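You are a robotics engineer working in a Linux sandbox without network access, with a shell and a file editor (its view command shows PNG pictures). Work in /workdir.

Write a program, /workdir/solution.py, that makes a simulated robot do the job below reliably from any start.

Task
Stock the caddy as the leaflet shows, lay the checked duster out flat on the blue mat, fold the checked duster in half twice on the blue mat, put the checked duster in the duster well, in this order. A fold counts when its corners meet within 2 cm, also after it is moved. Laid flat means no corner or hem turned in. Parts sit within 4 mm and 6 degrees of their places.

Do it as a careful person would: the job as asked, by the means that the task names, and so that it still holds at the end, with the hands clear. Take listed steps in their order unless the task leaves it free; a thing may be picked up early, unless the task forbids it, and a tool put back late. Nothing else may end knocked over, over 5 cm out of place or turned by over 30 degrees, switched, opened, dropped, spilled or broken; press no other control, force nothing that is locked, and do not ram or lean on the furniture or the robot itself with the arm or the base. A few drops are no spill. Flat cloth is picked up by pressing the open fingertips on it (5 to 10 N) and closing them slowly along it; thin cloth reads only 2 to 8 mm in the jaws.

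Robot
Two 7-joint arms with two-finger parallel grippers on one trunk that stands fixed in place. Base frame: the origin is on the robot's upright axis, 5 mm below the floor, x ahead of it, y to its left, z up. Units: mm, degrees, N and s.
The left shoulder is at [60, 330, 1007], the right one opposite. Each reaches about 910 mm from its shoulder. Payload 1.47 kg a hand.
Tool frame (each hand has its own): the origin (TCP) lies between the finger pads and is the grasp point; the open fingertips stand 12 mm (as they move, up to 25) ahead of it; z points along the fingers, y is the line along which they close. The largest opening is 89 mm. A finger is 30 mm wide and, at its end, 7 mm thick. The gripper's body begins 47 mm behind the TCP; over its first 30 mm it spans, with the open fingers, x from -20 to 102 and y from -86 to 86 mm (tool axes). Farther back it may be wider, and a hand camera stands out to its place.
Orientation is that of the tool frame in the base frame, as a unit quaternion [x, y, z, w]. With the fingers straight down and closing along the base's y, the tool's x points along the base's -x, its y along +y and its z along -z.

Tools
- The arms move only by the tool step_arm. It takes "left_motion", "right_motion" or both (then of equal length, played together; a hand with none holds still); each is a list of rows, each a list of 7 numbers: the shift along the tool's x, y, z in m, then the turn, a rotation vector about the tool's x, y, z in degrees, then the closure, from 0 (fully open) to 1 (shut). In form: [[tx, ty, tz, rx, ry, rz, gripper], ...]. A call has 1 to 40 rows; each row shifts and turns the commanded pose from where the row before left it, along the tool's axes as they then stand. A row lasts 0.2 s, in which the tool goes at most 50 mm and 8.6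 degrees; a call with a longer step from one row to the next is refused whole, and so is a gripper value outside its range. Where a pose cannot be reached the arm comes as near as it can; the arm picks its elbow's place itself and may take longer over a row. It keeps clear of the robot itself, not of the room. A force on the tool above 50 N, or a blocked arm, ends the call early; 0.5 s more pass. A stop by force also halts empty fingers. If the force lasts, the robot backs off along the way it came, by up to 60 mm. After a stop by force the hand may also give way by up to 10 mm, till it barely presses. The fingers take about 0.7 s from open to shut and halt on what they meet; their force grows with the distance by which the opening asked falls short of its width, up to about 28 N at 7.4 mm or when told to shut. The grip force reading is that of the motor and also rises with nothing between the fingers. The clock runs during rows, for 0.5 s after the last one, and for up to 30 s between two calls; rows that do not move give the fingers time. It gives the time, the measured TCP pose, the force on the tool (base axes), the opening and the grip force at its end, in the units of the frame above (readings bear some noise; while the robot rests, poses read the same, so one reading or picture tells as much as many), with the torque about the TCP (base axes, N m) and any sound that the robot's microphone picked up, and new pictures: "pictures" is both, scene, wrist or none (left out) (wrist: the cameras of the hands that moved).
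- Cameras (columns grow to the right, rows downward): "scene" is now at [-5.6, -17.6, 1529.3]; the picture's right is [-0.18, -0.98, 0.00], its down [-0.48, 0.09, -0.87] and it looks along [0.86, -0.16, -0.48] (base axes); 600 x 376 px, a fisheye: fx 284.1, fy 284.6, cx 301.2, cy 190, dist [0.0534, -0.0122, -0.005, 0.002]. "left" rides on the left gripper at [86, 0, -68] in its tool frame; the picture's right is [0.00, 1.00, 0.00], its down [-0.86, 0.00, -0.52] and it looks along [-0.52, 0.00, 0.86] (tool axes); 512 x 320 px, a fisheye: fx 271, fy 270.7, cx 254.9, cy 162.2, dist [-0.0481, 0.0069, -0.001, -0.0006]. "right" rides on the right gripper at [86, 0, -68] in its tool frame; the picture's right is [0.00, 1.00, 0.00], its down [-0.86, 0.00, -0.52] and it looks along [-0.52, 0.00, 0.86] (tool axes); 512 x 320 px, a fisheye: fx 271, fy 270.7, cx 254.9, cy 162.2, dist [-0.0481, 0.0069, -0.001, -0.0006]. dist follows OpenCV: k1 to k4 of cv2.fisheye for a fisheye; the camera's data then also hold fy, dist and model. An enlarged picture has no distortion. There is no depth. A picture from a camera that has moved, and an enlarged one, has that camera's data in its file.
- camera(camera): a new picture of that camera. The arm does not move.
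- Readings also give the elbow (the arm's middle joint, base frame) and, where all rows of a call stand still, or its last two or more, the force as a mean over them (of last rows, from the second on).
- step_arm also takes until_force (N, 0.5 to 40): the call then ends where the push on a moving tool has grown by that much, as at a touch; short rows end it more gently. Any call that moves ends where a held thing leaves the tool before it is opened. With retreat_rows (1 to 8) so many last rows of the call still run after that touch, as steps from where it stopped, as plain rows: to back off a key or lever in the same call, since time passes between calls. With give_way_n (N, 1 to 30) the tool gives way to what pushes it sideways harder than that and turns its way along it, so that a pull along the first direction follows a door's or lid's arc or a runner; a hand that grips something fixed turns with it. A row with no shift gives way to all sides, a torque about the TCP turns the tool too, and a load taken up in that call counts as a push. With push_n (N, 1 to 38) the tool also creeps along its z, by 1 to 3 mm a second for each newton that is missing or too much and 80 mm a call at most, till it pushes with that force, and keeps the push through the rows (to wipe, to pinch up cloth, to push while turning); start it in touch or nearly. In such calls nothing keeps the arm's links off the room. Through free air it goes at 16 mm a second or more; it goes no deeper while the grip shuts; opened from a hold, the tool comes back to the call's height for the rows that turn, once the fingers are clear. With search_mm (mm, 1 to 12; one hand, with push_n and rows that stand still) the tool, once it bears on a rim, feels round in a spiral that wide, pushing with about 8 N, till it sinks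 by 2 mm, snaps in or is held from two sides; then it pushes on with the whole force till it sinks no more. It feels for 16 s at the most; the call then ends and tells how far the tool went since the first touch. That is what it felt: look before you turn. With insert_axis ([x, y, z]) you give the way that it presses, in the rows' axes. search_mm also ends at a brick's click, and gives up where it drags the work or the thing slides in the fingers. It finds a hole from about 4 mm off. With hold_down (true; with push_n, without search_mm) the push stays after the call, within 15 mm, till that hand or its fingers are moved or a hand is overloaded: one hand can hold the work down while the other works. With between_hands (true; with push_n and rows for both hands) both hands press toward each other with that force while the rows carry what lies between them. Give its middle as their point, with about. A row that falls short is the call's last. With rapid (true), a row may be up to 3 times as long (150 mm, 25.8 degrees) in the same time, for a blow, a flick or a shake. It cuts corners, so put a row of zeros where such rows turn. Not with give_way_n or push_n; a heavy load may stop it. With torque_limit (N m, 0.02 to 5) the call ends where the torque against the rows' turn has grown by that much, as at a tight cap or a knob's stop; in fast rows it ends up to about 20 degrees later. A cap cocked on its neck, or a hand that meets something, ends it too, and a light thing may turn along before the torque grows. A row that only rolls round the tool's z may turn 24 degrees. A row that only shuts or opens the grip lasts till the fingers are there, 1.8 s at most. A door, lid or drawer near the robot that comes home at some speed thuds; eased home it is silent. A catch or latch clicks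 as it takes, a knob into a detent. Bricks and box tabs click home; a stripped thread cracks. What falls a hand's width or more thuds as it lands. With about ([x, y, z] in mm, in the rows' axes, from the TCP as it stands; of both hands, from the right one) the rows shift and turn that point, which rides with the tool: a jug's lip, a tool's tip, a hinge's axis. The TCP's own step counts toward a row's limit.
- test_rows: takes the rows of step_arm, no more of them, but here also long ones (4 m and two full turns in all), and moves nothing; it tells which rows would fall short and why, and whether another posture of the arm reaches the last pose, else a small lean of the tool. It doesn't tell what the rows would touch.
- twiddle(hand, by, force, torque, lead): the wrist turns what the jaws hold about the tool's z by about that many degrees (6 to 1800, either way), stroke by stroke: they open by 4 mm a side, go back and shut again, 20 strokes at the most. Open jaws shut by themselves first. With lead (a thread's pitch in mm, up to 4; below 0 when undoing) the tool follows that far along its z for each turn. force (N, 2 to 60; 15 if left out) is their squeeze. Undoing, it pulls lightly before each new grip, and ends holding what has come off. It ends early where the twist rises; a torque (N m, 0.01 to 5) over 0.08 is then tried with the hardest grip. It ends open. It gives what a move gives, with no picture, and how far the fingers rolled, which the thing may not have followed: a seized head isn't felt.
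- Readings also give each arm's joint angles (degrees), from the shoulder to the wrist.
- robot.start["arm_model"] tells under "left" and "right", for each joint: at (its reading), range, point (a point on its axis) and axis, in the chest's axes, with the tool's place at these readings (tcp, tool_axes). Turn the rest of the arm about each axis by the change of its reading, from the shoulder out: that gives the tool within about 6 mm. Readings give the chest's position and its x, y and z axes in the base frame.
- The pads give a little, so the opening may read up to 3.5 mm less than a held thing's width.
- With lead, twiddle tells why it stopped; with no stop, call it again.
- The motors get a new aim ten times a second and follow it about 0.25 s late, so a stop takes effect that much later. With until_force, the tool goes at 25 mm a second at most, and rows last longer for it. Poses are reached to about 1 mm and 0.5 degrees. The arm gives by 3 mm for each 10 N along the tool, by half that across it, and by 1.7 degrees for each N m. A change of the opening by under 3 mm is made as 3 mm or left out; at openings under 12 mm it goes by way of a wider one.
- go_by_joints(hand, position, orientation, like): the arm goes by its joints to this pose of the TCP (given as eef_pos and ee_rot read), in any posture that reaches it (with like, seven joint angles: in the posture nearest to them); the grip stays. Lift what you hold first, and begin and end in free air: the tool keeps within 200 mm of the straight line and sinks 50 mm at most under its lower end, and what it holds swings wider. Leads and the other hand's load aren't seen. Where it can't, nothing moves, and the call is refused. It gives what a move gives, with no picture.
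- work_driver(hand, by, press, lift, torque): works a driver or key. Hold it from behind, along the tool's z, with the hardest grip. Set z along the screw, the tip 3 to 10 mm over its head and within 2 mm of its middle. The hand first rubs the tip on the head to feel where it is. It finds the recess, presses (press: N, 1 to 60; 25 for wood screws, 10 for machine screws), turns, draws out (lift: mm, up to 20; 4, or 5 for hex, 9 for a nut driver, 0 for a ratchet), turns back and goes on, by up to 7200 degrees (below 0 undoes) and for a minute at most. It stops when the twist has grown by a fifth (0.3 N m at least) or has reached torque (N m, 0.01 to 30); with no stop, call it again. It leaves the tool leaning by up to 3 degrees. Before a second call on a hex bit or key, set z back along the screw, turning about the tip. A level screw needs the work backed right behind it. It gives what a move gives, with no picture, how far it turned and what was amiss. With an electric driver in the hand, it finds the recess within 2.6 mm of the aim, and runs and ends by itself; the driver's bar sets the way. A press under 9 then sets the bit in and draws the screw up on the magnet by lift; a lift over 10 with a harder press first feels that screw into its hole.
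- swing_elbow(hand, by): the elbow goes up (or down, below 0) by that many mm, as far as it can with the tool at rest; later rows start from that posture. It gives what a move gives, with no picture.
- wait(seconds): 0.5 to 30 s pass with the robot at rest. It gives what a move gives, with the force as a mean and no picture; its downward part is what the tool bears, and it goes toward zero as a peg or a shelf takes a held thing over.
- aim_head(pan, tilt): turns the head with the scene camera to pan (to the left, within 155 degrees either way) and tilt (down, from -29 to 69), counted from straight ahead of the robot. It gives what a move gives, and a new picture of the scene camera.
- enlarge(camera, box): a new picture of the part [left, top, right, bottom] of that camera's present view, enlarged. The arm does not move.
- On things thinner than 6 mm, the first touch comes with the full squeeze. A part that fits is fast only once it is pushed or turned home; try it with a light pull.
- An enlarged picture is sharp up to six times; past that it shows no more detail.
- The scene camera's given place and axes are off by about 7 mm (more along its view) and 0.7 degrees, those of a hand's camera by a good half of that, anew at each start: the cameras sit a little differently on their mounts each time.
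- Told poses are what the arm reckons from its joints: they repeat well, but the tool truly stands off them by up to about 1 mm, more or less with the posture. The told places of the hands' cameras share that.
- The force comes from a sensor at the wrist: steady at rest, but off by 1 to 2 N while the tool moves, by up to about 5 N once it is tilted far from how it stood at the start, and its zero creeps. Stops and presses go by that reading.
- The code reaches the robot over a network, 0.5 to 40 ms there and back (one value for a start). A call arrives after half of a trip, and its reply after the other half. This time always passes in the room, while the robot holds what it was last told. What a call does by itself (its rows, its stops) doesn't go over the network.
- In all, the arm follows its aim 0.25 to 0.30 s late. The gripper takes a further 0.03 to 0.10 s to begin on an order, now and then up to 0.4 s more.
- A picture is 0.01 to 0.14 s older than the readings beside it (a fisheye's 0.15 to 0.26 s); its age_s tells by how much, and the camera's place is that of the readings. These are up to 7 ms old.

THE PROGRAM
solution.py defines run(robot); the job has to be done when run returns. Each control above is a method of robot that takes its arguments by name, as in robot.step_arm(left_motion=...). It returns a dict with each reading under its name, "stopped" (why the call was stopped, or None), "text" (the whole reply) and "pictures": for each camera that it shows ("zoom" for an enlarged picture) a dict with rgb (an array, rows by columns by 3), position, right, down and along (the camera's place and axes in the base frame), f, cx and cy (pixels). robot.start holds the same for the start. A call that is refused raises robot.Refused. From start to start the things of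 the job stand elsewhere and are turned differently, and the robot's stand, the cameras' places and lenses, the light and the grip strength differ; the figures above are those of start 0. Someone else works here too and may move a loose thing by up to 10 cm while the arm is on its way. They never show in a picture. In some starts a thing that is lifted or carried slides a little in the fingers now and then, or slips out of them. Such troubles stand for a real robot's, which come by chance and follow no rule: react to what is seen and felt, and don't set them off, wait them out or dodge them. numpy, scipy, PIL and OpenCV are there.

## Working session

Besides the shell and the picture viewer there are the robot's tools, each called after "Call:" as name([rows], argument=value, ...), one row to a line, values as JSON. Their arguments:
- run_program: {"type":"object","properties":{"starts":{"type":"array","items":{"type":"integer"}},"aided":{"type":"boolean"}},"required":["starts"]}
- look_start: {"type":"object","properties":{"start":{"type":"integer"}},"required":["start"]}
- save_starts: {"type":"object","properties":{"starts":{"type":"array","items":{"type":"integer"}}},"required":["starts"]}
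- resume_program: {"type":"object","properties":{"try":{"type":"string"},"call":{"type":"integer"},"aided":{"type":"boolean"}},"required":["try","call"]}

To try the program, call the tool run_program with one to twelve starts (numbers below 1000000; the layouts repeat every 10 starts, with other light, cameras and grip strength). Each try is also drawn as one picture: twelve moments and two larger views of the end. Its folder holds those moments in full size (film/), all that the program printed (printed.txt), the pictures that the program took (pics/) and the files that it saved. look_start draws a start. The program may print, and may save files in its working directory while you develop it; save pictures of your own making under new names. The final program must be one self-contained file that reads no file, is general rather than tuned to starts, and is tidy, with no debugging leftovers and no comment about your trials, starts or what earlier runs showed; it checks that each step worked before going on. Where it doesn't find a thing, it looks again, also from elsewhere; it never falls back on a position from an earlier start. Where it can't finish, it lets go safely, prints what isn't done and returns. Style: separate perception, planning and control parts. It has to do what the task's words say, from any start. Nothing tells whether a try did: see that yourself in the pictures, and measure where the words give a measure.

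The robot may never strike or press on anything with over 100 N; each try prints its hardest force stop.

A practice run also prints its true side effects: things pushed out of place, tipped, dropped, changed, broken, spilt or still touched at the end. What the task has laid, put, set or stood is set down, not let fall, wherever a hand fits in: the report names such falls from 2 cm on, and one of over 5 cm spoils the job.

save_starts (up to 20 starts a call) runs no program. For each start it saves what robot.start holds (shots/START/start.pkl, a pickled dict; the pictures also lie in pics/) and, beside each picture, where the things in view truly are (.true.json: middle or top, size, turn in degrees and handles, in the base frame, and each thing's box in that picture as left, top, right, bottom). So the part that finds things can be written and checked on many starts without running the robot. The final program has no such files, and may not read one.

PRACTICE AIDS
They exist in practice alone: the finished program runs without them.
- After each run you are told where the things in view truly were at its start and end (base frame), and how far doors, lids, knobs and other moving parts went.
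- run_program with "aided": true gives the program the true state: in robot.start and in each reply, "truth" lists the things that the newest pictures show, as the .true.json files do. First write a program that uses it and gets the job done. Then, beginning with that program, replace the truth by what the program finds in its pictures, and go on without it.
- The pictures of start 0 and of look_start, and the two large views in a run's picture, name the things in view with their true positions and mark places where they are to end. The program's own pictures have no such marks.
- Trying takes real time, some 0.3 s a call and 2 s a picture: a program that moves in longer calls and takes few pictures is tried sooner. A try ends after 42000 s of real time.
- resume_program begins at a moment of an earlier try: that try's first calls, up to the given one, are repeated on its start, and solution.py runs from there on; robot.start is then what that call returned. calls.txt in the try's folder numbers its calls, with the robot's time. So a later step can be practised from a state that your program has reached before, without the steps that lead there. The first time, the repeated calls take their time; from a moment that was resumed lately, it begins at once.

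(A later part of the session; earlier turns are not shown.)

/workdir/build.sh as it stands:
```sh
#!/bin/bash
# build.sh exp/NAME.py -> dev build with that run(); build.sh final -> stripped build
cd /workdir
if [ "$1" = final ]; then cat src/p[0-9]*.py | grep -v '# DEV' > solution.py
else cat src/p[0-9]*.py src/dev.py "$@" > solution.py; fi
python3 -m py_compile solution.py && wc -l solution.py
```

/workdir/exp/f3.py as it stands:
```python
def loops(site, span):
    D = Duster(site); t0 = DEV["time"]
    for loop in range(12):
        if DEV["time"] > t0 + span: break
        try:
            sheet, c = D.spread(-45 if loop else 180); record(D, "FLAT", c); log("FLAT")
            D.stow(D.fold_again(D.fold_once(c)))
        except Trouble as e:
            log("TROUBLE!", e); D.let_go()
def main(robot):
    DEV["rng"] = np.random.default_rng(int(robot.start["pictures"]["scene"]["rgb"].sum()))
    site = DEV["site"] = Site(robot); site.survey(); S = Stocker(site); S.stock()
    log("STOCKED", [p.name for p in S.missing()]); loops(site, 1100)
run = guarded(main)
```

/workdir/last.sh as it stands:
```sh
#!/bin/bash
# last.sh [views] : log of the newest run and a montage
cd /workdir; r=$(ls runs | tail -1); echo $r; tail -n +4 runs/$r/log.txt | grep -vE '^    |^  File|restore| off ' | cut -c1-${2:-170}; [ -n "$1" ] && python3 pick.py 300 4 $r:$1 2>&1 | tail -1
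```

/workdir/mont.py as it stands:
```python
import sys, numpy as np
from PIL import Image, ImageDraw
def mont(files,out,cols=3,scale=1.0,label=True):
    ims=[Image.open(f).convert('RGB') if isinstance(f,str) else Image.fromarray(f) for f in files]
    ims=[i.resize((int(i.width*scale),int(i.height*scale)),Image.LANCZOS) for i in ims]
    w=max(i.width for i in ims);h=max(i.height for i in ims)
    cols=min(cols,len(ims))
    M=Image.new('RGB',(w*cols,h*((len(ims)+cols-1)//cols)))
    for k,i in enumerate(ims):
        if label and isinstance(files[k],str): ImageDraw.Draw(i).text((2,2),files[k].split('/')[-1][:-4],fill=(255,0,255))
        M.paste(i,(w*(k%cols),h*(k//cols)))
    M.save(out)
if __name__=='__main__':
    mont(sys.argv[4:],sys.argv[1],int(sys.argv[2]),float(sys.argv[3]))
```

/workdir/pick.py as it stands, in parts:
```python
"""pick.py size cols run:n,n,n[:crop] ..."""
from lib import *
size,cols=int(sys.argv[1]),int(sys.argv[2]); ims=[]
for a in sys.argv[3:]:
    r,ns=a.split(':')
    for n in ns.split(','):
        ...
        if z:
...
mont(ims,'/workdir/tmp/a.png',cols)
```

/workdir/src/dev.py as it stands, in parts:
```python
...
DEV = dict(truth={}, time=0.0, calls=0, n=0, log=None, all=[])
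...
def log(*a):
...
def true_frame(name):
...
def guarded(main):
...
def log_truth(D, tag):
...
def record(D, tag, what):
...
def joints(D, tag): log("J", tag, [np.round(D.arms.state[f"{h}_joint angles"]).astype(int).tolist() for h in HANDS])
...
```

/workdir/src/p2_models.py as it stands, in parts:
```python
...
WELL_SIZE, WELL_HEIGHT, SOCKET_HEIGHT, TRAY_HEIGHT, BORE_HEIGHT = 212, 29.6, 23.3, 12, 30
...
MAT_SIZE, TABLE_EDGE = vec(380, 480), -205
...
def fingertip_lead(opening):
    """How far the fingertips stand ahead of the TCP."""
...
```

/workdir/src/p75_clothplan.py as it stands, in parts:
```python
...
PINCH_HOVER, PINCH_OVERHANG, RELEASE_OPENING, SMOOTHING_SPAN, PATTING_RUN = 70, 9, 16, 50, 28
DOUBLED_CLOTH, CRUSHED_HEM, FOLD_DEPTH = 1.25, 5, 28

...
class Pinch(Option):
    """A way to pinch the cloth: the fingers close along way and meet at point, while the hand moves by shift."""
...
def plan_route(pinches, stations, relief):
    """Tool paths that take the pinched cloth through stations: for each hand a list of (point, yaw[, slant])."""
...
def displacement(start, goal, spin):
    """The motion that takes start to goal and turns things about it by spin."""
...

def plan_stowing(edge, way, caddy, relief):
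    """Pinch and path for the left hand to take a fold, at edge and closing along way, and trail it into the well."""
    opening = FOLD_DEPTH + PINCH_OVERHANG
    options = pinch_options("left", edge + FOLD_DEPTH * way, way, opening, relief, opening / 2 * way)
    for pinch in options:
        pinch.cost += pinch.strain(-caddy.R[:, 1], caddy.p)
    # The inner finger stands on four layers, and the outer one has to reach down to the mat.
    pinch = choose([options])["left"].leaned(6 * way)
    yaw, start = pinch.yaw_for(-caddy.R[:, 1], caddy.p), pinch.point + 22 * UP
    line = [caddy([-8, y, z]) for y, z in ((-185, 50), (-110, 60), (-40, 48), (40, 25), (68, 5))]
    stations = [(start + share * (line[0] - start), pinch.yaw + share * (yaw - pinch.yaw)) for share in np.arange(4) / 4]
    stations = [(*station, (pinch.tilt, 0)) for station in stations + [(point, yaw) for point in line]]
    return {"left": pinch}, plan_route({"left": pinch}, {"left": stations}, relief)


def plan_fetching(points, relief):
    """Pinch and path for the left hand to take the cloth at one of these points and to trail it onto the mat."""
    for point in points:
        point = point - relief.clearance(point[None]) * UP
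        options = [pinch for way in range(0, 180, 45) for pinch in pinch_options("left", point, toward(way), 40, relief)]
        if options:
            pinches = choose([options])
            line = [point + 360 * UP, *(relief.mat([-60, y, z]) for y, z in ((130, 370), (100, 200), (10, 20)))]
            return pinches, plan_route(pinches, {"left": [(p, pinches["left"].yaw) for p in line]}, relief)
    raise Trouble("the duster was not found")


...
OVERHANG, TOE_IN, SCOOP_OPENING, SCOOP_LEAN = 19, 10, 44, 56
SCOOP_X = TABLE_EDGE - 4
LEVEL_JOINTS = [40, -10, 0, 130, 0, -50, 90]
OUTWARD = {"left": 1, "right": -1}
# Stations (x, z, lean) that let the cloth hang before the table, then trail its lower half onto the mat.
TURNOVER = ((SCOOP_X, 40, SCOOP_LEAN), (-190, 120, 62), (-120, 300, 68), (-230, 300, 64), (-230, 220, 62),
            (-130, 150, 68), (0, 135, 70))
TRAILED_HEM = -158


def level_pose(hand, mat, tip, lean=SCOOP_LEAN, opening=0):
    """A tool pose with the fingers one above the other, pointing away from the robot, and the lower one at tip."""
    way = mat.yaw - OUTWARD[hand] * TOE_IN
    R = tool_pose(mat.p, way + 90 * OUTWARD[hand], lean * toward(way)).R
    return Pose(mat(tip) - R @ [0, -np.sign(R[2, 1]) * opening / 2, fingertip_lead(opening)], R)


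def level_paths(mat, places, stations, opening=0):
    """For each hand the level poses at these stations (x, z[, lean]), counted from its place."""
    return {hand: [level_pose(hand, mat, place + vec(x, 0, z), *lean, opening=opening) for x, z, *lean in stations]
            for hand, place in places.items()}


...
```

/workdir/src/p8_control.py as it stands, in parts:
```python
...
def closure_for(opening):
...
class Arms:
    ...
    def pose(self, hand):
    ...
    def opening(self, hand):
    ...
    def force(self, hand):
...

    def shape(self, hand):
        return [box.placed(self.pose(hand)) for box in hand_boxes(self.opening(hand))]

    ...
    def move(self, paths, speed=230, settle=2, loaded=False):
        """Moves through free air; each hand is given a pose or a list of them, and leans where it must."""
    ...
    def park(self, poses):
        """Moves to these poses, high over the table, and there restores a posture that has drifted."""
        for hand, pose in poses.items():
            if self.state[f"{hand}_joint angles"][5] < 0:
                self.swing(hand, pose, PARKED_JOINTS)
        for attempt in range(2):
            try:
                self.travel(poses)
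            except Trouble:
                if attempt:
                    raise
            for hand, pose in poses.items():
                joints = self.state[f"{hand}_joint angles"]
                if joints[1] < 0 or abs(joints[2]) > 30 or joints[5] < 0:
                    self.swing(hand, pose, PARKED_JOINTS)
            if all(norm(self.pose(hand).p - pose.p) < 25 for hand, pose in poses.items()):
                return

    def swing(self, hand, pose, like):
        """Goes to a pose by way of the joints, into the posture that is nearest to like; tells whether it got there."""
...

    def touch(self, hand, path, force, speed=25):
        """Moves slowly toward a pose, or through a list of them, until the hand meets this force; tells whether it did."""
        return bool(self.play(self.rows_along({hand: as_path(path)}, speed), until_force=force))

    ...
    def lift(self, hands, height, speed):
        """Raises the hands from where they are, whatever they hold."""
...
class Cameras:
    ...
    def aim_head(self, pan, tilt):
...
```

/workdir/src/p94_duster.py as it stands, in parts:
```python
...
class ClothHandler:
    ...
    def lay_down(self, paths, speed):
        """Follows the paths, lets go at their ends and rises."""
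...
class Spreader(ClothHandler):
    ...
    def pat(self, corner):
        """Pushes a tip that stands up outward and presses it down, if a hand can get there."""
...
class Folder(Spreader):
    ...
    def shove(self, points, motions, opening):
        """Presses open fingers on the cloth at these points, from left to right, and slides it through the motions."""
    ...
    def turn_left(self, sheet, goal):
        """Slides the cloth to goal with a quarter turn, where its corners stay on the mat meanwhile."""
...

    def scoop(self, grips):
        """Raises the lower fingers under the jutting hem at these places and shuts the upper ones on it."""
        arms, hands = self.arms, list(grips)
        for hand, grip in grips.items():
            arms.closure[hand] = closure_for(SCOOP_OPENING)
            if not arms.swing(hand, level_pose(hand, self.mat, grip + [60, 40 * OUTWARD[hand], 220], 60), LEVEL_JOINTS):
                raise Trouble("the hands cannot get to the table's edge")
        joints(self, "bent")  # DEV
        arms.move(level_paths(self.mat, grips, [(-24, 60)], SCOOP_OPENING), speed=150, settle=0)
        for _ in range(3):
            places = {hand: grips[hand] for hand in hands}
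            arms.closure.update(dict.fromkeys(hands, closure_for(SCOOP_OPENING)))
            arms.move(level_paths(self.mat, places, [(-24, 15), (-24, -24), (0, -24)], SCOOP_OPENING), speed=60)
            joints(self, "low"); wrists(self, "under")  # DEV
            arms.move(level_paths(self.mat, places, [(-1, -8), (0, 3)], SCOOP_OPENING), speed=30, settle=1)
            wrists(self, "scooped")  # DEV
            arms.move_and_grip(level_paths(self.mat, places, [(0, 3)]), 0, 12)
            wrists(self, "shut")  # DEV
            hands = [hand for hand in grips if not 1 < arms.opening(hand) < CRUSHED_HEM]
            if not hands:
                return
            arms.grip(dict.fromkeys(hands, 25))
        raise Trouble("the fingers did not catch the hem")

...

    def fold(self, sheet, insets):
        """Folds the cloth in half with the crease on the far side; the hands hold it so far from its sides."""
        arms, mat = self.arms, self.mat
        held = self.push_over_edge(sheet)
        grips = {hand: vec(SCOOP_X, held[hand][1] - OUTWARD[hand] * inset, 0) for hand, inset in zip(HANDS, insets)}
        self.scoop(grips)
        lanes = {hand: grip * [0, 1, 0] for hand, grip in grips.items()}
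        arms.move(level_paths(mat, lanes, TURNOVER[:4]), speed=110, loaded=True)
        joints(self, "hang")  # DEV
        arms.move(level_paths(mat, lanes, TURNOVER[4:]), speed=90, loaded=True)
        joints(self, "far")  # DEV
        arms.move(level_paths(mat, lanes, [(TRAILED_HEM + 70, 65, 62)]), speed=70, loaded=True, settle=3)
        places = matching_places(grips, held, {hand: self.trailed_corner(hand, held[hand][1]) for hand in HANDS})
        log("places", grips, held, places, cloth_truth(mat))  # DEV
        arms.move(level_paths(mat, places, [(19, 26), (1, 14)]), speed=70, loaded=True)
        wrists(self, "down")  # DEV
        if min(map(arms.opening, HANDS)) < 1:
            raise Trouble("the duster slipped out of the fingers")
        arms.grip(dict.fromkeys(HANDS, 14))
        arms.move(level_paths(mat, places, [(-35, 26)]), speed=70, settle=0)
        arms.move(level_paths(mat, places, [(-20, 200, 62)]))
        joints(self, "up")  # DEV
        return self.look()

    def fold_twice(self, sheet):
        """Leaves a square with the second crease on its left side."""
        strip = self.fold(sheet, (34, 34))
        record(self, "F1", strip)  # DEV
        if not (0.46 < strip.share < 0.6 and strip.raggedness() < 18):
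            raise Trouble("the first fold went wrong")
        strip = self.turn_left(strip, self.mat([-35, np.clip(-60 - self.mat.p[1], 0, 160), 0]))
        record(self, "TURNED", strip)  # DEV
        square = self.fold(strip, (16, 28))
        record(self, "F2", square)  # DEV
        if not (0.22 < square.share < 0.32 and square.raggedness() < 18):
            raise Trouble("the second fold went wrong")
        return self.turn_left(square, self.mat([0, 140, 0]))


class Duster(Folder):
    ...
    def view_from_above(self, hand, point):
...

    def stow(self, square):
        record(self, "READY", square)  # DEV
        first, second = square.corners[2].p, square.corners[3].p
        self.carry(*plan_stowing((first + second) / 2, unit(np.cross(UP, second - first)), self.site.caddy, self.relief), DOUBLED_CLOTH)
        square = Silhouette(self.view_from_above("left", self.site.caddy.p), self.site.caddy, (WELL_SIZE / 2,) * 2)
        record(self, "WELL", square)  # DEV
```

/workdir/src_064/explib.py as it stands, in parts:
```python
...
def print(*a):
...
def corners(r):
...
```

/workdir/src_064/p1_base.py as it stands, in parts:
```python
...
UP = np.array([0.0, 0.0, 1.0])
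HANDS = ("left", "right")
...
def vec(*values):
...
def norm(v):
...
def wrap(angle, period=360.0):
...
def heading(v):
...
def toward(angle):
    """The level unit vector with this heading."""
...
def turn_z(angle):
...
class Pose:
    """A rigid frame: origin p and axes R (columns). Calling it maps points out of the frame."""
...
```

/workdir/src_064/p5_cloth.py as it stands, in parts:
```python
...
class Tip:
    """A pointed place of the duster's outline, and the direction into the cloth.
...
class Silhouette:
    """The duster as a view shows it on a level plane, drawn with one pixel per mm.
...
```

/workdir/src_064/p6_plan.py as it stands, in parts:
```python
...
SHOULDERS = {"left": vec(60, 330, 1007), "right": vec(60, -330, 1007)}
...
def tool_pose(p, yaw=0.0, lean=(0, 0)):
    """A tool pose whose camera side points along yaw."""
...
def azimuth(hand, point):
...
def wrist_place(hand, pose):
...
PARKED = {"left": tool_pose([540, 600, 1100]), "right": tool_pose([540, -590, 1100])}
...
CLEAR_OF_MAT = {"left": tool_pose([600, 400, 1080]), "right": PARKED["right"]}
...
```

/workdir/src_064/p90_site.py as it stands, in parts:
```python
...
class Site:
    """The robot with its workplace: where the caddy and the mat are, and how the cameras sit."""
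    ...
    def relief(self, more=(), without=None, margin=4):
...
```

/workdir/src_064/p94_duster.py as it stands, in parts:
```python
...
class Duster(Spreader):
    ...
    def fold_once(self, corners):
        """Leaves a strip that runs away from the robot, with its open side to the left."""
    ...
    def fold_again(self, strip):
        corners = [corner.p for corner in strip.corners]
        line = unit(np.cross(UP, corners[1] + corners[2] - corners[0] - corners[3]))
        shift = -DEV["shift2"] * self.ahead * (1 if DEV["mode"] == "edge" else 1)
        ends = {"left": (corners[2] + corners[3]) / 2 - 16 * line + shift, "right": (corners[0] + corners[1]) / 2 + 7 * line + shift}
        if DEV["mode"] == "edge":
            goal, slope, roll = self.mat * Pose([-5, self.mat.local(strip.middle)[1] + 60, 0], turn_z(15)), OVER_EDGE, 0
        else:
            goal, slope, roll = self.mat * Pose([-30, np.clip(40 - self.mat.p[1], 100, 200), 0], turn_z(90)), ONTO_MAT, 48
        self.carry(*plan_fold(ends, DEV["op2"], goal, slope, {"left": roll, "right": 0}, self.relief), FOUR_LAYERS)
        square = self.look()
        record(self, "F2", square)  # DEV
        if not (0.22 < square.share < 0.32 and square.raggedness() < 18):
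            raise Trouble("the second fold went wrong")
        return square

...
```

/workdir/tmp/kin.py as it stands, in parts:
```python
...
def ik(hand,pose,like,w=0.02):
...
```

View /workdir/tmp/a.png

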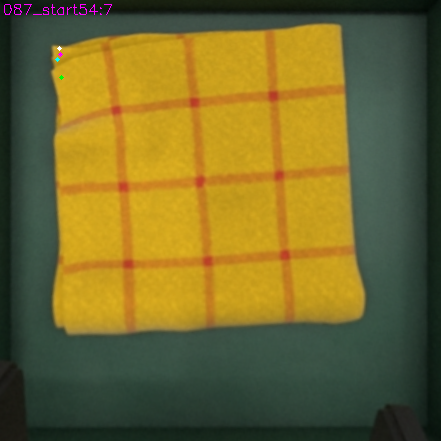

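```bash
cd /workdir && cat > exp/kt.py <<'E'
def main(robot):
    site = DEV["site"] = Site(robot); A = site.arms; A.park(PARKED); site.cameras.aim_head(8, 48)
    M = site.mat = true_frame("blue mat"); log("mat", M)
    lh = float(np.clip(100 - M.p[1], 100, 215)); c = float(np.clip(-60 - M.p[1], 0, 160))
    for ys in ((lh - 34, lh - 255), (c + 58, c - 46)):
        A.park(CLEAR_OF_MAT); lanes = {h: vec(0, y, 0) for h, y in zip(HANDS, ys)}
        for h in HANDS: A.swing(h, level_pose(h, M, lanes[h] + [-150, 40 * OUTWARD[h], 220], 60), LEVEL_JOINTS)
        joints(site, "bent")
        for st, op in [((SCOOP_X - 24, 60), 44), ((SCOOP_X - 24, -24), 44), ((SCOOP_X, -24), 44)] + [(s, 0) for s in TURNOVER] + [((-165, 200, 62), 0)]:
            P = level_paths(M, lanes, [st], op); A.closure = dict.fromkeys(HANDS, closure_for(op)); t = DEV["time"]
            try: A.move(P, speed=110 if st[1] > 0 else 50)
            except Trouble as e: log("TROUBLE", e)
            joints(site, f"{st[:2]} {[round(float(norm(A.pose(h).p - P[h][0].p))) for h in HANDS]} F{max(norm(A.force(h)) for h in HANDS):.0f}")
    A.park(CLEAR_OF_MAT)
run = guarded(main)
E
./build.sh exp/kt.py
```

```text
2606 solution.py
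```

Call:
run_program(starts=[1,5,8], aided=true)

```text
start 1: the program ran to its end; ended at 89 s after 37 calls; force stops 0; side effects: none; picture: runs/088_start1/film.png
truly, at the start (base frame, mm): chalk carton middle [597.0, 462.0, 785.0], turned -95.0 degrees; chalk carton middle [589.0, 375.0, 785.0], turned -95.0 degrees; chalk carton middle [581.0, 287.0, 785.0], turned -95.0 degrees; chalk carton middle [573.0, 200.0, 785.0], turned -95.0 degrees; board rubber middle [565.0, 11.0, 761.0], turned 162.0 degrees; chalk holder middle [710.0, 16.0, 795.0], turned -95.0 degrees; checked duster middle [660.0, -279.0, 747.0], its own corners [[650.0, -219.0, 733.0], [578.0, -249.0, 738.0], [689.0, -395.0, 733.0], [711.0, -234.0, 734.0]], 30% lying open; blue mat top [672.0, -255.0, 732.0], turned -95.0 degrees; duster well top [744.0, 169.0, 748.0], turned -95.0 degrees; caddy kit board middle [703.0, 244.0, 749.0], turned -95.0 degrees; blackboard caddy middle [750.0, 240.0, 760.0], turned -95.0 degrees
truly, at the end (base frame, mm): chalk carton middle [597.0, 462.0, 785.0], turned -95.0 degrees; chalk carton middle [589.0, 375.0, 785.0], turned -95.0 degrees; chalk carton middle [581.0, 287.0, 785.0], turned -95.0 degrees; chalk carton middle [573.0, 200.0, 785.0], turned -95.0 degrees; board rubber middle [565.0, 11.0, 761.0], turned 162.0 degrees; chalk holder middle [710.0, 16.0, 795.0], turned -95.0 degrees; checked duster middle [660.0, -279.0, 747.0], its own corners [[650.0, -219.0, 733.0], [578.0, -249.0, 738.0], [689.0, -395.0, 733.0], [711.0, -234.0, 734.0]], 30% lying open; blue mat top [672.0, -255.0, 732.0], turned -95.0 degrees; duster well top [744.0, 169.0, 748.0], turned -95.0 degrees; caddy kit board middle [703.0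, 244.0, 749.0], turned -95.0 degrees; blackboard caddy middle [750.0, 240.0, 760.0], turned -95.0 degrees

start 5: the program ran to its end; ended at 92 s after 37 calls; force stops 0; side effects: none; picture: runs/088_start5/film.png
truly, at the start (base frame, mm): chalk carton middle [503.0, 570.0, 793.0], turned -85.0 degrees; chalk carton middle [510.0, 482.0, 793.0], turned -85.0 degrees; chalk carton middle [518.0, 395.0, 793.0], turned -85.0 degrees; chalk carton middle [525.0, 307.0, 793.0], turned -85.0 degrees; board rubber middle [534.0, 188.0, 768.0], turned 5.0 degrees; chalk holder middle [691.0, 150.0, 802.0], turned -85.0 degrees; checked duster middle [763.0, -131.0, 754.0], its own corners [[708.0, -100.0, 740.0], [682.0, -174.0, 755.0], [863.0, -171.0, 740.0], [773.0, -61.0, 740.0]], 29% lying open; blue mat top [700.0, -124.0, 739.0], turned -85.0 degrees; duster well top [698.0, 306.0, 755.0], turned -85.0 degrees; caddy kit board middle [645.0, 373.0, 757.0], turned -85.0 degrees; blackboard caddy middle [693.0, 377.0, 768.0], turned -85.0 degrees
truly, at the end (base frame, mm): chalk carton middle [503.0, 570.0, 793.0], turned -85.0 degrees; chalk carton middle [510.0, 482.0, 793.0], turned -85.0 degrees; chalk carton middle [518.0, 395.0, 793.0], turned -85.0 degrees; chalk carton middle [525.0, 307.0, 793.0], turned -85.0 degrees; board rubber middle [534.0, 188.0, 768.0], turned 5.0 degrees; chalk holder middle [691.0, 150.0, 802.0], turned -85.0 degrees; checked duster middle [763.0, -131.0, 754.0], its own corners [[708.0, -100.0, 740.0], [682.0, -174.0, 755.0], [863.0, -171.0, 740.0], [773.0, -61.0, 740.0]], 29% lying open; blue mat top [700.0, -124.0, 739.0], turned -85.0 degrees; duster well top [698.0, 306.0, 755.0], turned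 -85.0 degrees; blackboard caddy middle [693.0, 377.0, 768.0], turned -85.0 degrees; caddy kit board middle [645.0, 373.0, 757.0], turned -85.0 degrees

start 8: the program ran to its end; ended at 94 s after 37 calls; force stops 0; side effects: none; picture: runs/088_start8/film.png
truly, at the start (base frame, mm): chalk carton middle [549.0, 411.0, 797.0], turned -90.0 degrees; chalk carton middle [549.0, 323.0, 797.0], turned -90.0 degrees; chalk carton middle [548.0, 235.0, 797.0], turned -90.0 degrees; chalk carton middle [617.0, -106.0, 756.0], turned -18.0 degrees; board rubber middle [535.0, 66.0, 773.0], turned -162.0 degrees; chalk holder middle [699.0, -24.0, 807.0], turned -90.0 degrees; checked duster middle [716.0, -341.0, 760.0], its own corners [[682.0, -305.0, 744.0], [632.0, -352.0, 758.0], [804.0, -436.0, 744.0], [738.0, -284.0, 747.0]], 26% lying open; blue mat top [684.0, -298.0, 744.0], turned -90.0 degrees; duster well top [720.0, 131.0, 760.0], turned -90.0 degrees; caddy kit board middle [673.0, 202.0, 761.0], turned -90.0 degrees
truly, at the end (base frame, mm): chalk carton middle [549.0, 411.0, 797.0], turned -90.0 degrees; chalk carton middle [549.0, 323.0, 797.0], turned -90.0 degrees; chalk carton middle [548.0, 235.0, 797.0], turned -90.0 degrees; chalk carton middle [617.0, -106.0, 756.0], turned -18.0 degrees; board rubber middle [535.0, 66.0, 773.0], turned -162.0 degrees; chalk holder middle [699.0, -24.0, 807.0], turned -90.0 degrees; checked duster middle [716.0, -341.0, 760.0], its own corners [[682.0, -305.0, 744.0], [632.0, -352.0, 758.0], [804.0, -436.0, 744.0], [738.0, -284.0, 747.0]], 26% lying open; blue mat top [684.0, -298.0, 744.0], turned -90.0 degrees; duster well top [720.0, 131.0, 760.0], turned -90.0 degrees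; blackboard caddy middle [721.0, 202.0, 772.0], turned -90.0 degrees; caddy kit board middle [673.0, 202.0, 761.0], turned -90.0 degrees
```

```bash
cd /workdir && for d in runs/088*; do echo $d; grep -v restore $d/log.txt | cut -d' ' -f3- | cut -c1-300; done
```

```text
runs/088_start1
mat <[ 672. -255.  732.] yaw -5.0 z [0.0, 0.0, 1.0]>
J bent [[64 16 -8 130 66 -38 56] [10 -16 -16 171 -11 -36 91]]
J (-233, 60) [1, 1] F1 [[68 35 -2 131 61 -47 76] [18 27 -5 174 6 -76 95]]
J (-233, -24) [1, 1] F1 [[65 51 0 126 52 -54 88] [16 54 -3 162 6 -92 98]]
J (-209, -24) [1, 1] F1 [[64 51 -3 124 49 -51 88] [15 52 -4 160 5 -87 96]]
J (-209, 40) [0, 0] F1 [[66 42 -2 129 54 -50 82] [15 39 -4 168 4 -83 96]]
J (-190, 120) [1, 1] F1 [[67 33 -4 131 57 -50 76] [15 20 -4 173 4 -75 93]]
J (-120, 300) [1, 1] F1 [[69 19 -12 116 73 -39 45] [12 -20 -5 165 6 -33 85]]
J (-230, 300) [1, 1] F2 [[76 8 -5 125 88 -48 36] [6 -59 14 181 20 -7 84]]
   off left [437.3 -48.9 963.7  75.   59.9 -16. ] 58.76 1.54 333.72 [75.90 10.20 -5.10 127.00 85.60 -47.50 41.00] [right hand out of reach, approached as far as the arm can: row 1 (row 1: the arm would meet the robot's body; short by 13.0 mm and 0.0 degrees)]
TROUBLE the left hand fell short of its aim
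J (-230, 220) [59, 72] F1 [[76 10 -5 127 86 -48 41] [8 -57 17 181 32 -9 76]]
   off left [535.9 -57.4 891.4  75.   65.7 -17.6] 144.36 4.03 269.06 [74.90 12.90 -5.80 127.90 80.70 -46.90 46.10] [right hand out of reach, approached as far as the arm can: row 1 (row 1: the arm would meet the robot's body; short by 21.0 mm and 0.0 degrees)]
TROUBLE the left hand fell short of its aim
J (-130, 150) [144, 174] F1 [[75 13 -6 128 81 -47 46] [8 -56 17 181 32 -10 76]]
J (0, 135) [1, 1] F1 [[54 52 -11 100 42 -41 77] [15 36 -15 138 -6 -64 100]]
J (-165, 200) [1, 1] F1 [[70 23 -9 127 66 -42 60] [23 -8 -12 174 8 -48 86]]
J bent [[51 12 2 137 58 -39 59] [5 -4 35 157 49 -39 69]]
J (-233, 60) [1, 2] F1 [[55 33 8 138 54 -53 78] [14 36 38 155 47 -74 77]]
J (-233, -24) [1, 1] F1 [[55 50 6 133 45 -61 88] [19 55 28 147 38 -84 81]]
J (-209, -24) [1, 0] F1 [[54 50 5 130 44 -58 86] [18 54 27 144 36 -80 79]]
J (-209, 40) [1, 0] F1 [[54 40 6 136 48 -56 83] [16 44 32 151 42 -78 79]]
J (-190, 120) [1, 1] F1 [[54 31 5 137 50 -56 78] [13 29 36 155 46 -73 76]]
J (-120, 300) [1, 1] F1 [[97 18 -47 126 63 -31 59] [7 -2 37 145 58 -42 58]]
J (-230, 300) [1, 0] F1 [[152 48 -97 142 76 -2 72] [14 -20 46 150 93 -36 40]]
J (-230, 220) [1, 1] F1 [[134 28 -72 144 65 -26 79] [11 -4 50 160 69 -48 67]]
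J (-130, 150) [1, 1] F1 [[92 42 -45 136 31 -42 110] [7 31 35 148 38 -73 72]]
J (0, 135) [1, 1] F1 [[71 56 -41 111 20 -37 115] [5 42 26 125 27 -63 66]]
J (-165, 200) [0, 1] F1 [[111 30 -61 140 39 -28 97] [6 10 43 153 55 -54 68]]
runs/088_start5
mat <[ 700. -124.  739.] yaw 5.0 z [0.0, 0.0, 1.0]>
J bent [[59 7 -6 141 70 -42 56] [10 -6 -1 161 -9 -34 95]]
J (-233, 60) [1, 1] F2 [[64 30 0 142 64 -52 82] [22 24 3 166 9 -66 90]]
J (-233, -24) [1, 1] F2 [[62 47 0 138 54 -59 94] [21 48 3 156 7 -80 91]]
J (-209, -24) [1, 1] F2 [[60 47 -1 135 52 -57 93] [20 47 2 153 8 -76 91]]
J (-209, 40) [1, 0] F2 [[62 38 0 140 58 -55 88] [21 34 2 161 7 -71 91]]
J (-190, 120) [1, 1] F2 [[64 27 -4 142 61 -55 80] [21 19 2 164 8 -65 90]]
J (-120, 300) [1, 2] F2 [[61 9 -8 128 75 -45 45] [18 -9 1 154 7 -33 86]]
J (-230, 300) [2, 1] F2 [[68 1 1 133 94 -54 37] [15 -38 14 171 20 -17 83]]
J (-230, 220) [1, 1] F2 [[67 9 1 141 82 -53 56] [19 -18 10 175 16 -39 86]]
J (-130, 150) [1, 1] F2 [[60 30 -9 137 52 -56 82] [15 22 4 154 5 -64 88]]
J (0, 135) [1, 1] F2 [[49 43 -13 117 39 -48 83] [11 38 4 127 0 -55 88]]
J (-165, 200) [2, 1] F2 [[66 16 -8 138 69 -47 63] [14 -1 7 163 9 -45 87]]
J bent [[9 25 54 127 73 -61 41] [46 -4 -18 158 20 -35 79]]
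J (-233, 60) [1, 1] F2 [[26 49 46 125 64 -76 57] [49 24 -10 162 20 -60 97]]
J (-233, -24) [1, 1] F2 [[31 62 38 120 55 -79 64] [47 47 -9 153 18 -72 105]]
J (-209, -24) [0, 1] F2 [[29 62 37 118 54 -77 62] [45 46 -10 150 16 -68 104]]
J (-209, 40) [0, 1] F2 [[27 54 42 123 59 -76 59] [48 35 -12 158 18 -65 102]]
J (-190, 120) [0, 1] F2 [[24 45 45 125 61 -77 56] [49 21 -13 160 19 -61 95]]
J (-120, 300) [1, 2] F2 [[16 26 50 113 74 -64 32] [49 -5 -13 147 37 -35 66]]
J (-230, 300) [1, 1] F2 [[19 18 57 121 87 -68 34] [14 -30 33 162 56 -21 64]]
J (-230, 220) [1, 0] F2 [[23 28 54 126 79 -72 46] [22 -12 25 167 41 -41 78]]
J (-130, 150) [1, 2] F2 [[24 44 38 120 55 -74 54] [16 25 16 150 19 -64 81]]
J (0, 135) [1, 1] F2 [[21 54 31 99 47 -62 48] [13 40 13 124 12 -54 78]]
J (-165, 200) [1, 1] F2 [[22 32 46 121 72 -67 44] [17 3 20 158 28 -45 78]]
runs/088_start8
mat <[ 684. -298.  744.] yaw 0.0 z [0.0, 0.0, 1.0]>
J bent [[19 40 56 107 72 -69 29] [18 -11 -47 159 -55 -34 111]]
J (-233, 60) [1, 1] F1 [[34 58 48 106 65 -77 44] [18 27 -35 171 -29 -76 98]]
J (-233, -24) [1, 1] F1 [[38 68 42 102 57 -77 51] [12 54 -23 161 -20 -91 99]]
J (-209, -24) [1, 1] F1 [[36 69 42 99 56 -75 48] [14 52 -24 158 -18 -87 101]]
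J (-209, 40) [0, 0] F1 [[35 62 45 104 61 -76 46] [16 40 -30 165 -26 -82 100]]
J (-190, 120) [1, 1] F0 [[32 54 47 106 62 -77 42] [18 20 -36 169 -30 -73 98]]
J (-120, 300) [1, 1] F1 [[28 41 51 90 71 -70 19] [21 -19 -36 158 -36 -30 102]]
J (-230, 300) [1, 1] F1 [[30 34 58 102 80 -78 25] [13 -58 -36 175 -42 -2 98]]
J (-230, 220) [1, 1] F0 [[32 41 54 107 75 -78 35] [9 -35 -36 180 -38 -27 91]]
J (-130, 150) [1, 1] F1 [[32 54 42 100 57 -74 41] [18 24 -34 159 -28 -73 103]]
J (0, 135) [1, 1] F0 [[33 64 34 74 53 -59 32] [13 37 -26 132 -26 -63 111]]
J (-165, 200) [1, 1] F1 [[31 44 48 101 71 -71 32] [16 -8 -35 168 -34 -44 97]]
J bent [[9 38 64 116 70 -70 31] [49 -14 -26 164 26 -35 70]]
J (-233, 60) [1, 1] F0 [[27 56 52 115 61 -79 48] [54 23 -21 170 17 -64 103]]
J (-233, -24) [1, 0] F1 [[31 66 44 112 53 -79 54] [51 49 -17 160 17 -77 114]]
J (-209, -24) [1, 1] F0 [[30 66 43 109 52 -77 52] [50 48 -20 157 13 -74 114]]
J (-209, 40) [0, 1] F0 [[28 60 48 114 57 -78 50] [52 35 -21 165 14 -69 109]]
J (-190, 120) [1, 0] F1 [[25 52 51 115 59 -79 46] [54 18 -25 168 16 -63 99]]
J (-120, 300) [1, 1] F0 [[122 59 -84 119 68 3 86] [56 -14 -24 154 41 -37 58]]
J (-230, 300) [1, 1] F0 [[148 55 -98 136 27 8 124] [55 -31 -2 161 82 -39 31]]
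J (-230, 220) [0, 1] F0 [[143 56 -86 138 31 1 127] [57 -19 -9 172 54 -45 63]]
J (-130, 150) [0, 1] F1 [[113 61 -65 128 31 -19 130] [47 22 -25 158 11 -64 99]]
J (0, 135) [0, 1] F1 [[87 67 -59 106 21 -22 133] [37 37 -25 133 1 -56 106]]
J (-165, 200) [1, 1] F0 [[125 51 -76 132 28 -7 124] [53 -4 -22 165 28 -45 79]]
```

```bash
cd /workdir && cat > tmp/k3.py <<'E'
from kin import *
import lib
L=[(723,-257,1),(673,-255,-5),(699,-234,2),(691,-229,2),(705,-169,0),(699,-124,5),(711,-302,2),(719,-102,5),(684,-297,0),(714,-64,4)]
for toe,sts in ((10,((-230,300,64),(-230,220,62))),(24,((-232,300,62),(-232,235,56))),(30,((-232,300,62),(-232,235,56)))):
  print('toe',toe)
  for k in (1,3,8,5):
    x,y,a=L[k]; M=Pose([x,y,735],turn_z(a)); lib.TOE_IN=toe; lh=np.clip(100-y,100,215); c=np.clip(-60-y,0,160); out=[]
    for h,ly in (('right',lh-255),('right',c-46),('left',c+58)):
      for sx,sz,l in sts:
        q,e=ik(h,level_pose(h,M,[sx,ly,sz],l),[10,-30,0,165,0,-40,90] if ly==lh-255 else [55,0,0,145,60,-40,60],w=np.array([.001,.001,.3,.001,.001,.001,.001])); out.append(q[3:6].round().astype(int).tolist())
    print(k,out)
E
cd tmp && python3 k3.py
```

```text
toe 10
1 [[181, -21, -6], [181, 50, -40], [150, 87, -50], [159, 71, -51], [132, 85, -47], [140, 71, -48]]
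3 [[173, 54, -14], [180, -30, -39], [156, 79, -42], [165, 56, -47], [125, 94, -54], [132, 84, -52]]
8 [[170, 80, 0], [177, -57, -46], [162, 79, -38], [173, 48, -44], [113, 96, -54], [119, 88, -52]]
5 [[171, -24, -18], [174, 22, -40], [158, 72, -37], [167, 44, -44], [121, 96, -56], [127, 88, -54]]
toe 24
1 [[175, 53, 5], [168, -86, -37], [158, 78, -33], [163, 65, -30], [144, 69, -31], [146, 61, -29]]
3 [[166, 77, 18], [161, -88, -43], [163, 61, -21], [170, 27, -22], [137, 83, -40], [140, 79, -36]]
8 [[165, 74, 34], [158, -95, -49], [167, 67, -14], [175, 21, -17], [127, 86, -40], [128, 84, -36]]
5 [[165, 61, -11], [163, -69, -31], [167, 22, -16], [168, -31, -23], [133, 86, -42], [136, 84, -38]]
toe 30
1 [[171, 67, 17], [172, 80, 12], [162, 68, -24], [168, 41, -23], [150, 49, -25], [152, 37, -25]]
3 [[164, 77, 32], [165, 82, 26], [167, 36, -15], [167, -49, -25], [143, 73, -33], [146, 66, -31]]
8 [[162, 74, 46], [153, -100, -53], [162, 90, -2], [172, 41, -14], [133, 76, -34], [134, 72, -31]]
5 [[159, 90, 11], [159, -79, -37], [165, 41, -14], [162, -61, -29], [139, 78, -36], [142, 73, -33]]
```

```bash
cd /workdir && python3 - <<'E'
p='src/p75_clothplan.py'; s=open(p).read()
a=s.index('def plan_stowing'); b=s.index('def plan_fetching')
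s=s[:a]+s[b:]
s=s.replace("DOUBLED_CLOTH, CRUSHED_HEM, FOLD_DEPTH = 1.25, 5, 28","DOUBLED_CLOTH, LAYER = 1.25, 1.1")
s=s.replace('''(-230, 300, 64), (-230, 220, 62),
            (-130, 150, 68), (0, 135, 70))
TRAILED_HEM = -158''','''(-235, 300, 64), (-235, 225, 62),
            (-130, 150, 68), (15, 130, 70))
TRAILED_HEM = -155''')
a=s.index('def level_pose'); b=s.index('def level_paths')
s=s[:a]+'''def level_pose(hand, mat, tip, lean=SCOOP_LEAN, toe_in=TOE_IN, opening=0):
    """A tool pose with the fingers one above the other, pointing away from the robot, and the lower one at tip.

    It leans less where the wrist would come too near the shoulder.
    """
    way = mat.yaw - OUTWARD[hand] * toe_in
    for eased in lean - np.arange(0, 25, 2):
        R = tool_pose(mat.p, way + 90 * OUTWARD[hand], eased * toward(way)).R
        pose = Pose(mat(tip) - R @ [0, -np.sign(R[2, 1]) * opening / 2, fingertip_lead(opening)], R)
        if norm(wrist_place(hand, pose) - SHOULDERS[hand]) > 155:
            break
    return pose


'''+s[b:]
s+='''

def plan_uprighting(grip, mat):
    """Two paths that raise the left hand from its level grip: first into the plane of its arm, then up in that plane."""
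    pivot = grip + [TRAILING_RADIUS + 8, 0, 0]
    toe_in = mat.yaw - azimuth("left", mat(grip + [30, 65, 0]))
    tip = pivot - TRAILING_RADIUS * toward(-toe_in) + 48 * UP
    return ({"left": [level_pose("left", mat, grip + [2, 0, 25]), level_pose("left", mat, tip, 50, toe_in)]},
            {"left": [level_pose("left", mat, tip, 12, toe_in)]})


def plan_stowing(grip, pose, caddy, relief):
    """The left hand's path from pose: it leads the held corner round the cloth, and then across the well."""
    pivot = relief.mat(grip + [TRAILING_RADIUS + 8, 0, 45])
    stations = [(pivot - radius * toward(caddy.yaw + way), way) for radius, way in ((TRAILING_RADIUS, -65), (130, -85))]
    stations += [(caddy(point), way) for point, way in STOWING_TRAIL]
    hold = Pinch("left", pose, 0, pose(fingertip_lead(0) * UP), pose.R[:, 1], 0, np.zeros(3))
    return plan_route({"left": hold}, {"left": [(p, caddy.yaw + way + 90, (0, -25), (1.5, 1)) for p, way in stations]}, relief)
'''
s=s.replace("TRAILED_HEM = -155\n","""TRAILED_HEM, CORNER_OVERHANG, TRAILING_RADIUS = -155, 28, 116
# Where the held corners pass in the caddy's frame, and the heading in which the cloth trails there.
STOWING_TRAIL = (((-105, -110, 52), -97), ((-50, -35, 46), -115), ((15, 20, 24), -127), ((54, 54, 5), -132))
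""")
open(p,'w').write(s)

p='src/p8_control.py'; s=open(p).read()
s=s.replace('''    def touch(self''','''    def raise_elbow(self, hand):
        with contextlib.suppress(self.robot.Refused):
            self.state.update(self.robot.swing_elbow(hand=hand, by=200))

    def touch(self''').replace('''    def shape(self''','''    def flipped(self, hand):
        """Whether the wrist is bent upward, as it has to be for level fingers."""
        return self.state[f"{hand}_joint angles"][5] < 0

    def shape(self''').replace('if self.state[f"{hand}_joint angles"][5] < 0:','if self.flipped(hand):').replace("or joints[5] < 0:","or self.flipped(hand):")
open(p,'w').write(s)

p='src/p94_duster.py'; s=open(p).read()
s=s.replace("def scoop(self, grips):","def scoop(self, grips, layers):").replace("if not 1 < arms.opening(hand) < CRUSHED_HEM]","if not -0.4 < arms.opening(hand) - LAYER * layers < 2.5]")
s=s.replace("def fold(self, sheet, insets):","def fold(self, sheet, layers, insets):").replace("self.scoop(grips)\n","self.scoop(grips, layers)\n")
s=s.replace("self.fold(sheet, (34, 34))","self.fold(sheet, 1, (34, 34))").replace("self.fold(strip, (16, 28))","self.fold(strip, 2, (16, 28))")
s=s.replace("        return self.turn_left(square, self.mat([0, 140, 0]))","        return square").replace("Leaves a square with the second crease on its left side.","Leaves a square with the duster's four corners at the near right.")
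a=s.index('    def stow(self, square)')
s=s[:a]+'''    def stow(self, square):
        """Takes the four corners together over the table's edge, and trails the cloth behind them into the well."""
        arms, mat = self.arms, self.mat
        tip, middle = square.corners[0].p, (square.corners[0].p + square.corners[2].p) / 2
        grip, spin = vec(SCOOP_X, 110, 0), wrap(mat.yaw - heading(middle - tip))
        over = CORNER_OVERHANG
        over = DEV["v1"] = DEV["rng"].choice([26, 31]); log("over", over)  # DEV
        self.shove([middle], [displacement(tip, mat([x, grip[1], 0]), spin) for x in (-185, TABLE_EDGE - over)], 70)
        self.scoop({"left": grip}, 4)
        turning, rising = plan_uprighting(grip, mat)
        arms.move(turning, speed=70)
        arms.raise_elbow("left")
        joints(self, "elbow")  # DEV
        arms.move(rising, speed=70)
        joints(self, "flip"); log_truth(self, "flip")  # DEV
        if arms.flipped("left"):
            arms.lift(["left"], 50, 70)
            arms.swing("left", arms.pose("left"), UPRIGHT_JOINTS)
        self.lay_down(plan_stowing(grip, arms.pose("left"), self.site.caddy, self.relief), 80)
        square = Silhouette(self.view_from_above("left", self.site.caddy.p), self.site.caddy, (WELL_SIZE / 2,) * 2)
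        record(self, "WELL", square)  # DEV
        corner = square.corners[2]
        self.pat(Tip(corner.p + 18 * corner.inward + 4 * UP, corner.inward))
        square = Silhouette(self.view_from_above("left", self.site.caddy.p), self.site.caddy, (WELL_SIZE / 2,) * 2)
        record(self, "WPROBED", square)  # DEV
'''
open(p,'w').write(s)
p='src/p75_clothplan.py'; s=open(p).read()
s=s.replace("LEVEL_JOINTS = [40, -10, 0, 130, 0, -50, 90]","LEVEL_JOINTS, UPRIGHT_JOINTS = [40, -10, 0, 130, 0, -50, 90], [35, 25, 0, 105, 0, 45, 80]")
open(p,'w').write(s)
s=open('exp/f3.py').read().replace("D.stow(D.fold_again(D.fold_once(c)))","D.stow(D.fold_twice(sheet))").replace("loops(site, 1100)","loops(site, 700)")
open('exp/f3.py','w').write(s)
E
./mk.sh exp/none.py 'DEV["rng"]=np.random.default_rng(0); D.stow(D.look())'
```

```text
(no output)
```

Call:
resume_program(try="085_start54", call=346, aided=true)

```text
start 54: the program ran to its end; ended at 762 s after 39 calls; force stops 0; side effects: none; picture: runs/089_start54/film.png
truly, at the start (base frame, mm): chalk carton middle [520.0, 564.0, 801.0], turned 79.0 degrees; chalk carton middle [561.0, 451.0, 801.0], turned -90.0 degrees; chalk carton middle [553.0, 174.0, 801.0], turned 165.0 degrees; chalk carton middle [562.0, 275.0, 801.0], turned -90.0 degrees; board rubber middle [626.0, 75.0, 776.0], turned 177.0 degrees; chalk holder middle [716.0, 105.0, 810.0], turned -90.0 degrees; checked duster middle [763.0, -196.0, 764.0], its own corners [[747.0, -144.0, 748.0], [671.0, -176.0, 763.0], [808.0, -312.0, 748.0], [799.0, -149.0, 753.0]], 29% lying open; blue mat top [705.0, -169.0, 747.0], turned -90.0 degrees; duster well top [735.0, 260.0, 763.0], turned -90.0 degrees; caddy kit board middle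 [687.0, 331.0, 765.0], turned -90.0 degrees; blackboard caddy middle [735.0, 331.0, 776.0], turned -90.0 degrees
truly, at the end (base frame, mm): chalk carton middle [758.0, 475.0, 806.0], turned 90.0 degrees; chalk carton middle [653.0, 475.0, 806.0], turned -90.0 degrees; chalk carton middle [810.0, 475.0, 806.0], turned -90.0 degrees; chalk carton middle [705.0, 475.0, 806.0], turned -90.0 degrees; board rubber middle [780.0, 398.0, 781.0], turned -90.0 degrees; chalk holder middle [666.0, 397.0, 817.0], turned -77.0 degrees; checked duster middle [756.0, 263.0, 767.0], its own corners [[793.0, 339.0, 770.0], [805.0, 344.0, 764.0], [802.0, 341.0, 767.0], [804.0, 342.0, 769.0]], 25% lying open; blue mat top [705.0, -169.0, 747.0], turned -90.0 degrees; duster well top [735.0, 261.0, 763.0], turned -90.0 degrees; caddy kit board middle [687.0, 331.0, 765.0], turned -90.0 degrees; blackboard caddy middle [735.0, 332.0, 776.0], turned -90.0 degrees; school t-shirt middle [976.0, 278.0, 783.0], its own corners (two of the hem, then the upper outer ends) [[896.0, 282.0, 749.0], [971.0, 300.0, 749.0], [993.0, 179.0, 748.0], [915.0, 350.0, 750.0]], the middle of its top edge [1068.0, 225.0, 749.0], 17% lying open
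```

```bash
cd /workdir && ./last.sh "" 200; python3 tmp/w.py 089_start54:6 089_start54:7
```

```text
089_start54
c7 t696 over 31
c12 t710 slid [[right 0.00 [ 1.  -1.4  3.7]]]
c16 t716 LOOK 3 share 0.26 [149 147 152 143] rag 17 | [[-228,103,1],[-221,108,-11],[-226,106,-2],[-229,109,-1]] open 0.26 top 18
c17 t720 J bent [[2 40 68 117 68 -69 28] [-19 15 -12 77 3 88 -31]]
c19 t724 J low [[25 65 44 112 50 -76 51] [-19 15 -12 77 3 88 -31]]
c19 t724    under None  [[-195.4  107.3   -6.4] [-164.5 -421.6  325.4]] [43.60 69.60] [[-0.2 -0.1 -0.5] [ 0.6 -0.8 -0.4]]
c20 t726    scooped None  [[-194.7  107.6   19.6] [-164.5 -421.6  325.4]] [43.60 69.60] [[-0.6 -0.3 -0.7] [ 0.6 -0.8 -0.3]]
c21 t729    shut None  [[-208.9  109.9    4.2] [-164.5 -421.6  325.4]] [5.00 69.60] [[ 0.3 -0.8  3.1] [ 0.4 -0.7 -0.1]]
c23 t733 J elbow [[12 30 27 144 14 -42 70] [-19 15 -12 77 3 88 -31]]
c24 t735 J flip [[62 24 -27 118 20 30 75] [-19 15 -12 77 3 88 -31]]
c25 t735    flip 4 [[-188,170,67],[-187,176,65],[-188,174,65],[-186,176,69]] open 0.23 top 69
c27 t742    down 5 [[76,493,43],[84,489,43],[82,490,42],[82,489,47]] open 0.24 top 47
c32 t748 RESULT WELL 14.00 [[91,506,20],[103,511,14],[100,508,18],[102,508,20]] open 0.25 top 33
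c39 t762 RESULT WPROBED 14.00 
```

View /workdir/tmp/a.png

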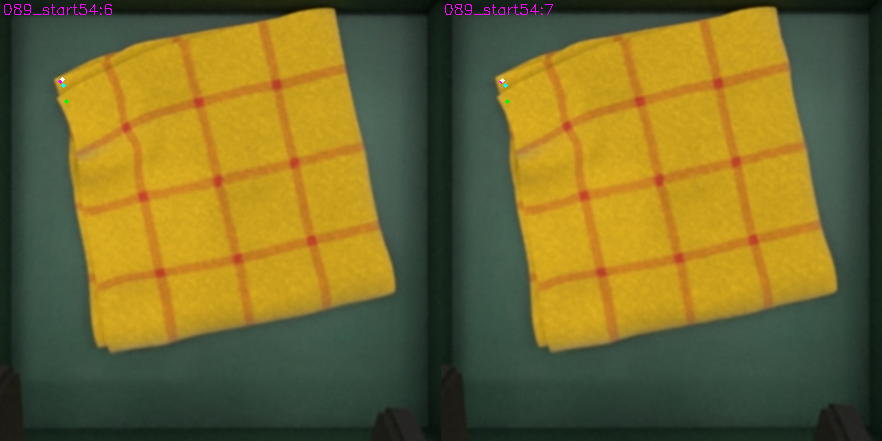

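```bash
cd /workdir && python3 - <<'E'
p='src/p75_clothplan.py'; s=open(p).read()
s=s.replace("(((-105, -110, 52), -97), ((-50, -35, 46), -115), ((15, 20, 24), -127), ((54, 54, 5), -132))","(((-122, -120, 52), -95), ((-62, -50, 48), -118), ((5, 12, 28), -130), ((48, 52, 5), -135))")
s=s.replace('''def plan_uprighting(grip, mat):''','''def plan_uprighting(grip, pivot, mat):''').replace('''    pivot = grip + [TRAILING_RADIUS + 8, 0, 0]
    toe_in = mat.yaw - azimuth("left", mat(grip + [30, 65, 0]))''','''    toe_in = mat.yaw - azimuth("left", mat(pivot))''').replace("def plan_stowing(grip, pose","def plan_stowing(pivot, pose").replace("pivot = relief.mat(grip + [TRAILING_RADIUS + 8, 0, 45])","pivot = relief.mat(pivot + 45 * UP)").replace("((TRAILING_RADIUS, -65), (130, -85))","((130, -62), (165, -82))")
open(p,'w').write(s)
p='src/p94_duster.py'; s=open(p).read()
a=s.index('        corner = square.corners[2]\n')
s=s[:a]
s=s.replace('''        grip, spin = vec(SCOOP_X, 110, 0), wrap(mat.yaw - heading(middle - tip))
        over = CORNER_OVERHANG
        over = DEV["v1"] = DEV["rng"].choice([26, 31]); log("over", over)  # DEV
''','''        way = -20
        way = DEV["v1"] = DEV["rng"].choice([0, -22]); log("way", way)  # DEV
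        grip, spin = vec(SCOOP_X, 125, 0), wrap(mat.yaw + way - heading(middle - tip))
        pivot = grip + (TRAILING_RADIUS + 8) * toward(way)
''').replace("TABLE_EDGE - over)","TABLE_EDGE - CORNER_OVERHANG)").replace("plan_uprighting(grip, mat)","plan_uprighting(grip, pivot, mat)").replace("plan_stowing(grip, ","plan_stowing(pivot, ")
open(p,'w').write(s)
E
./build.sh exp/f3.py
```

```text
2640 solution.py
```

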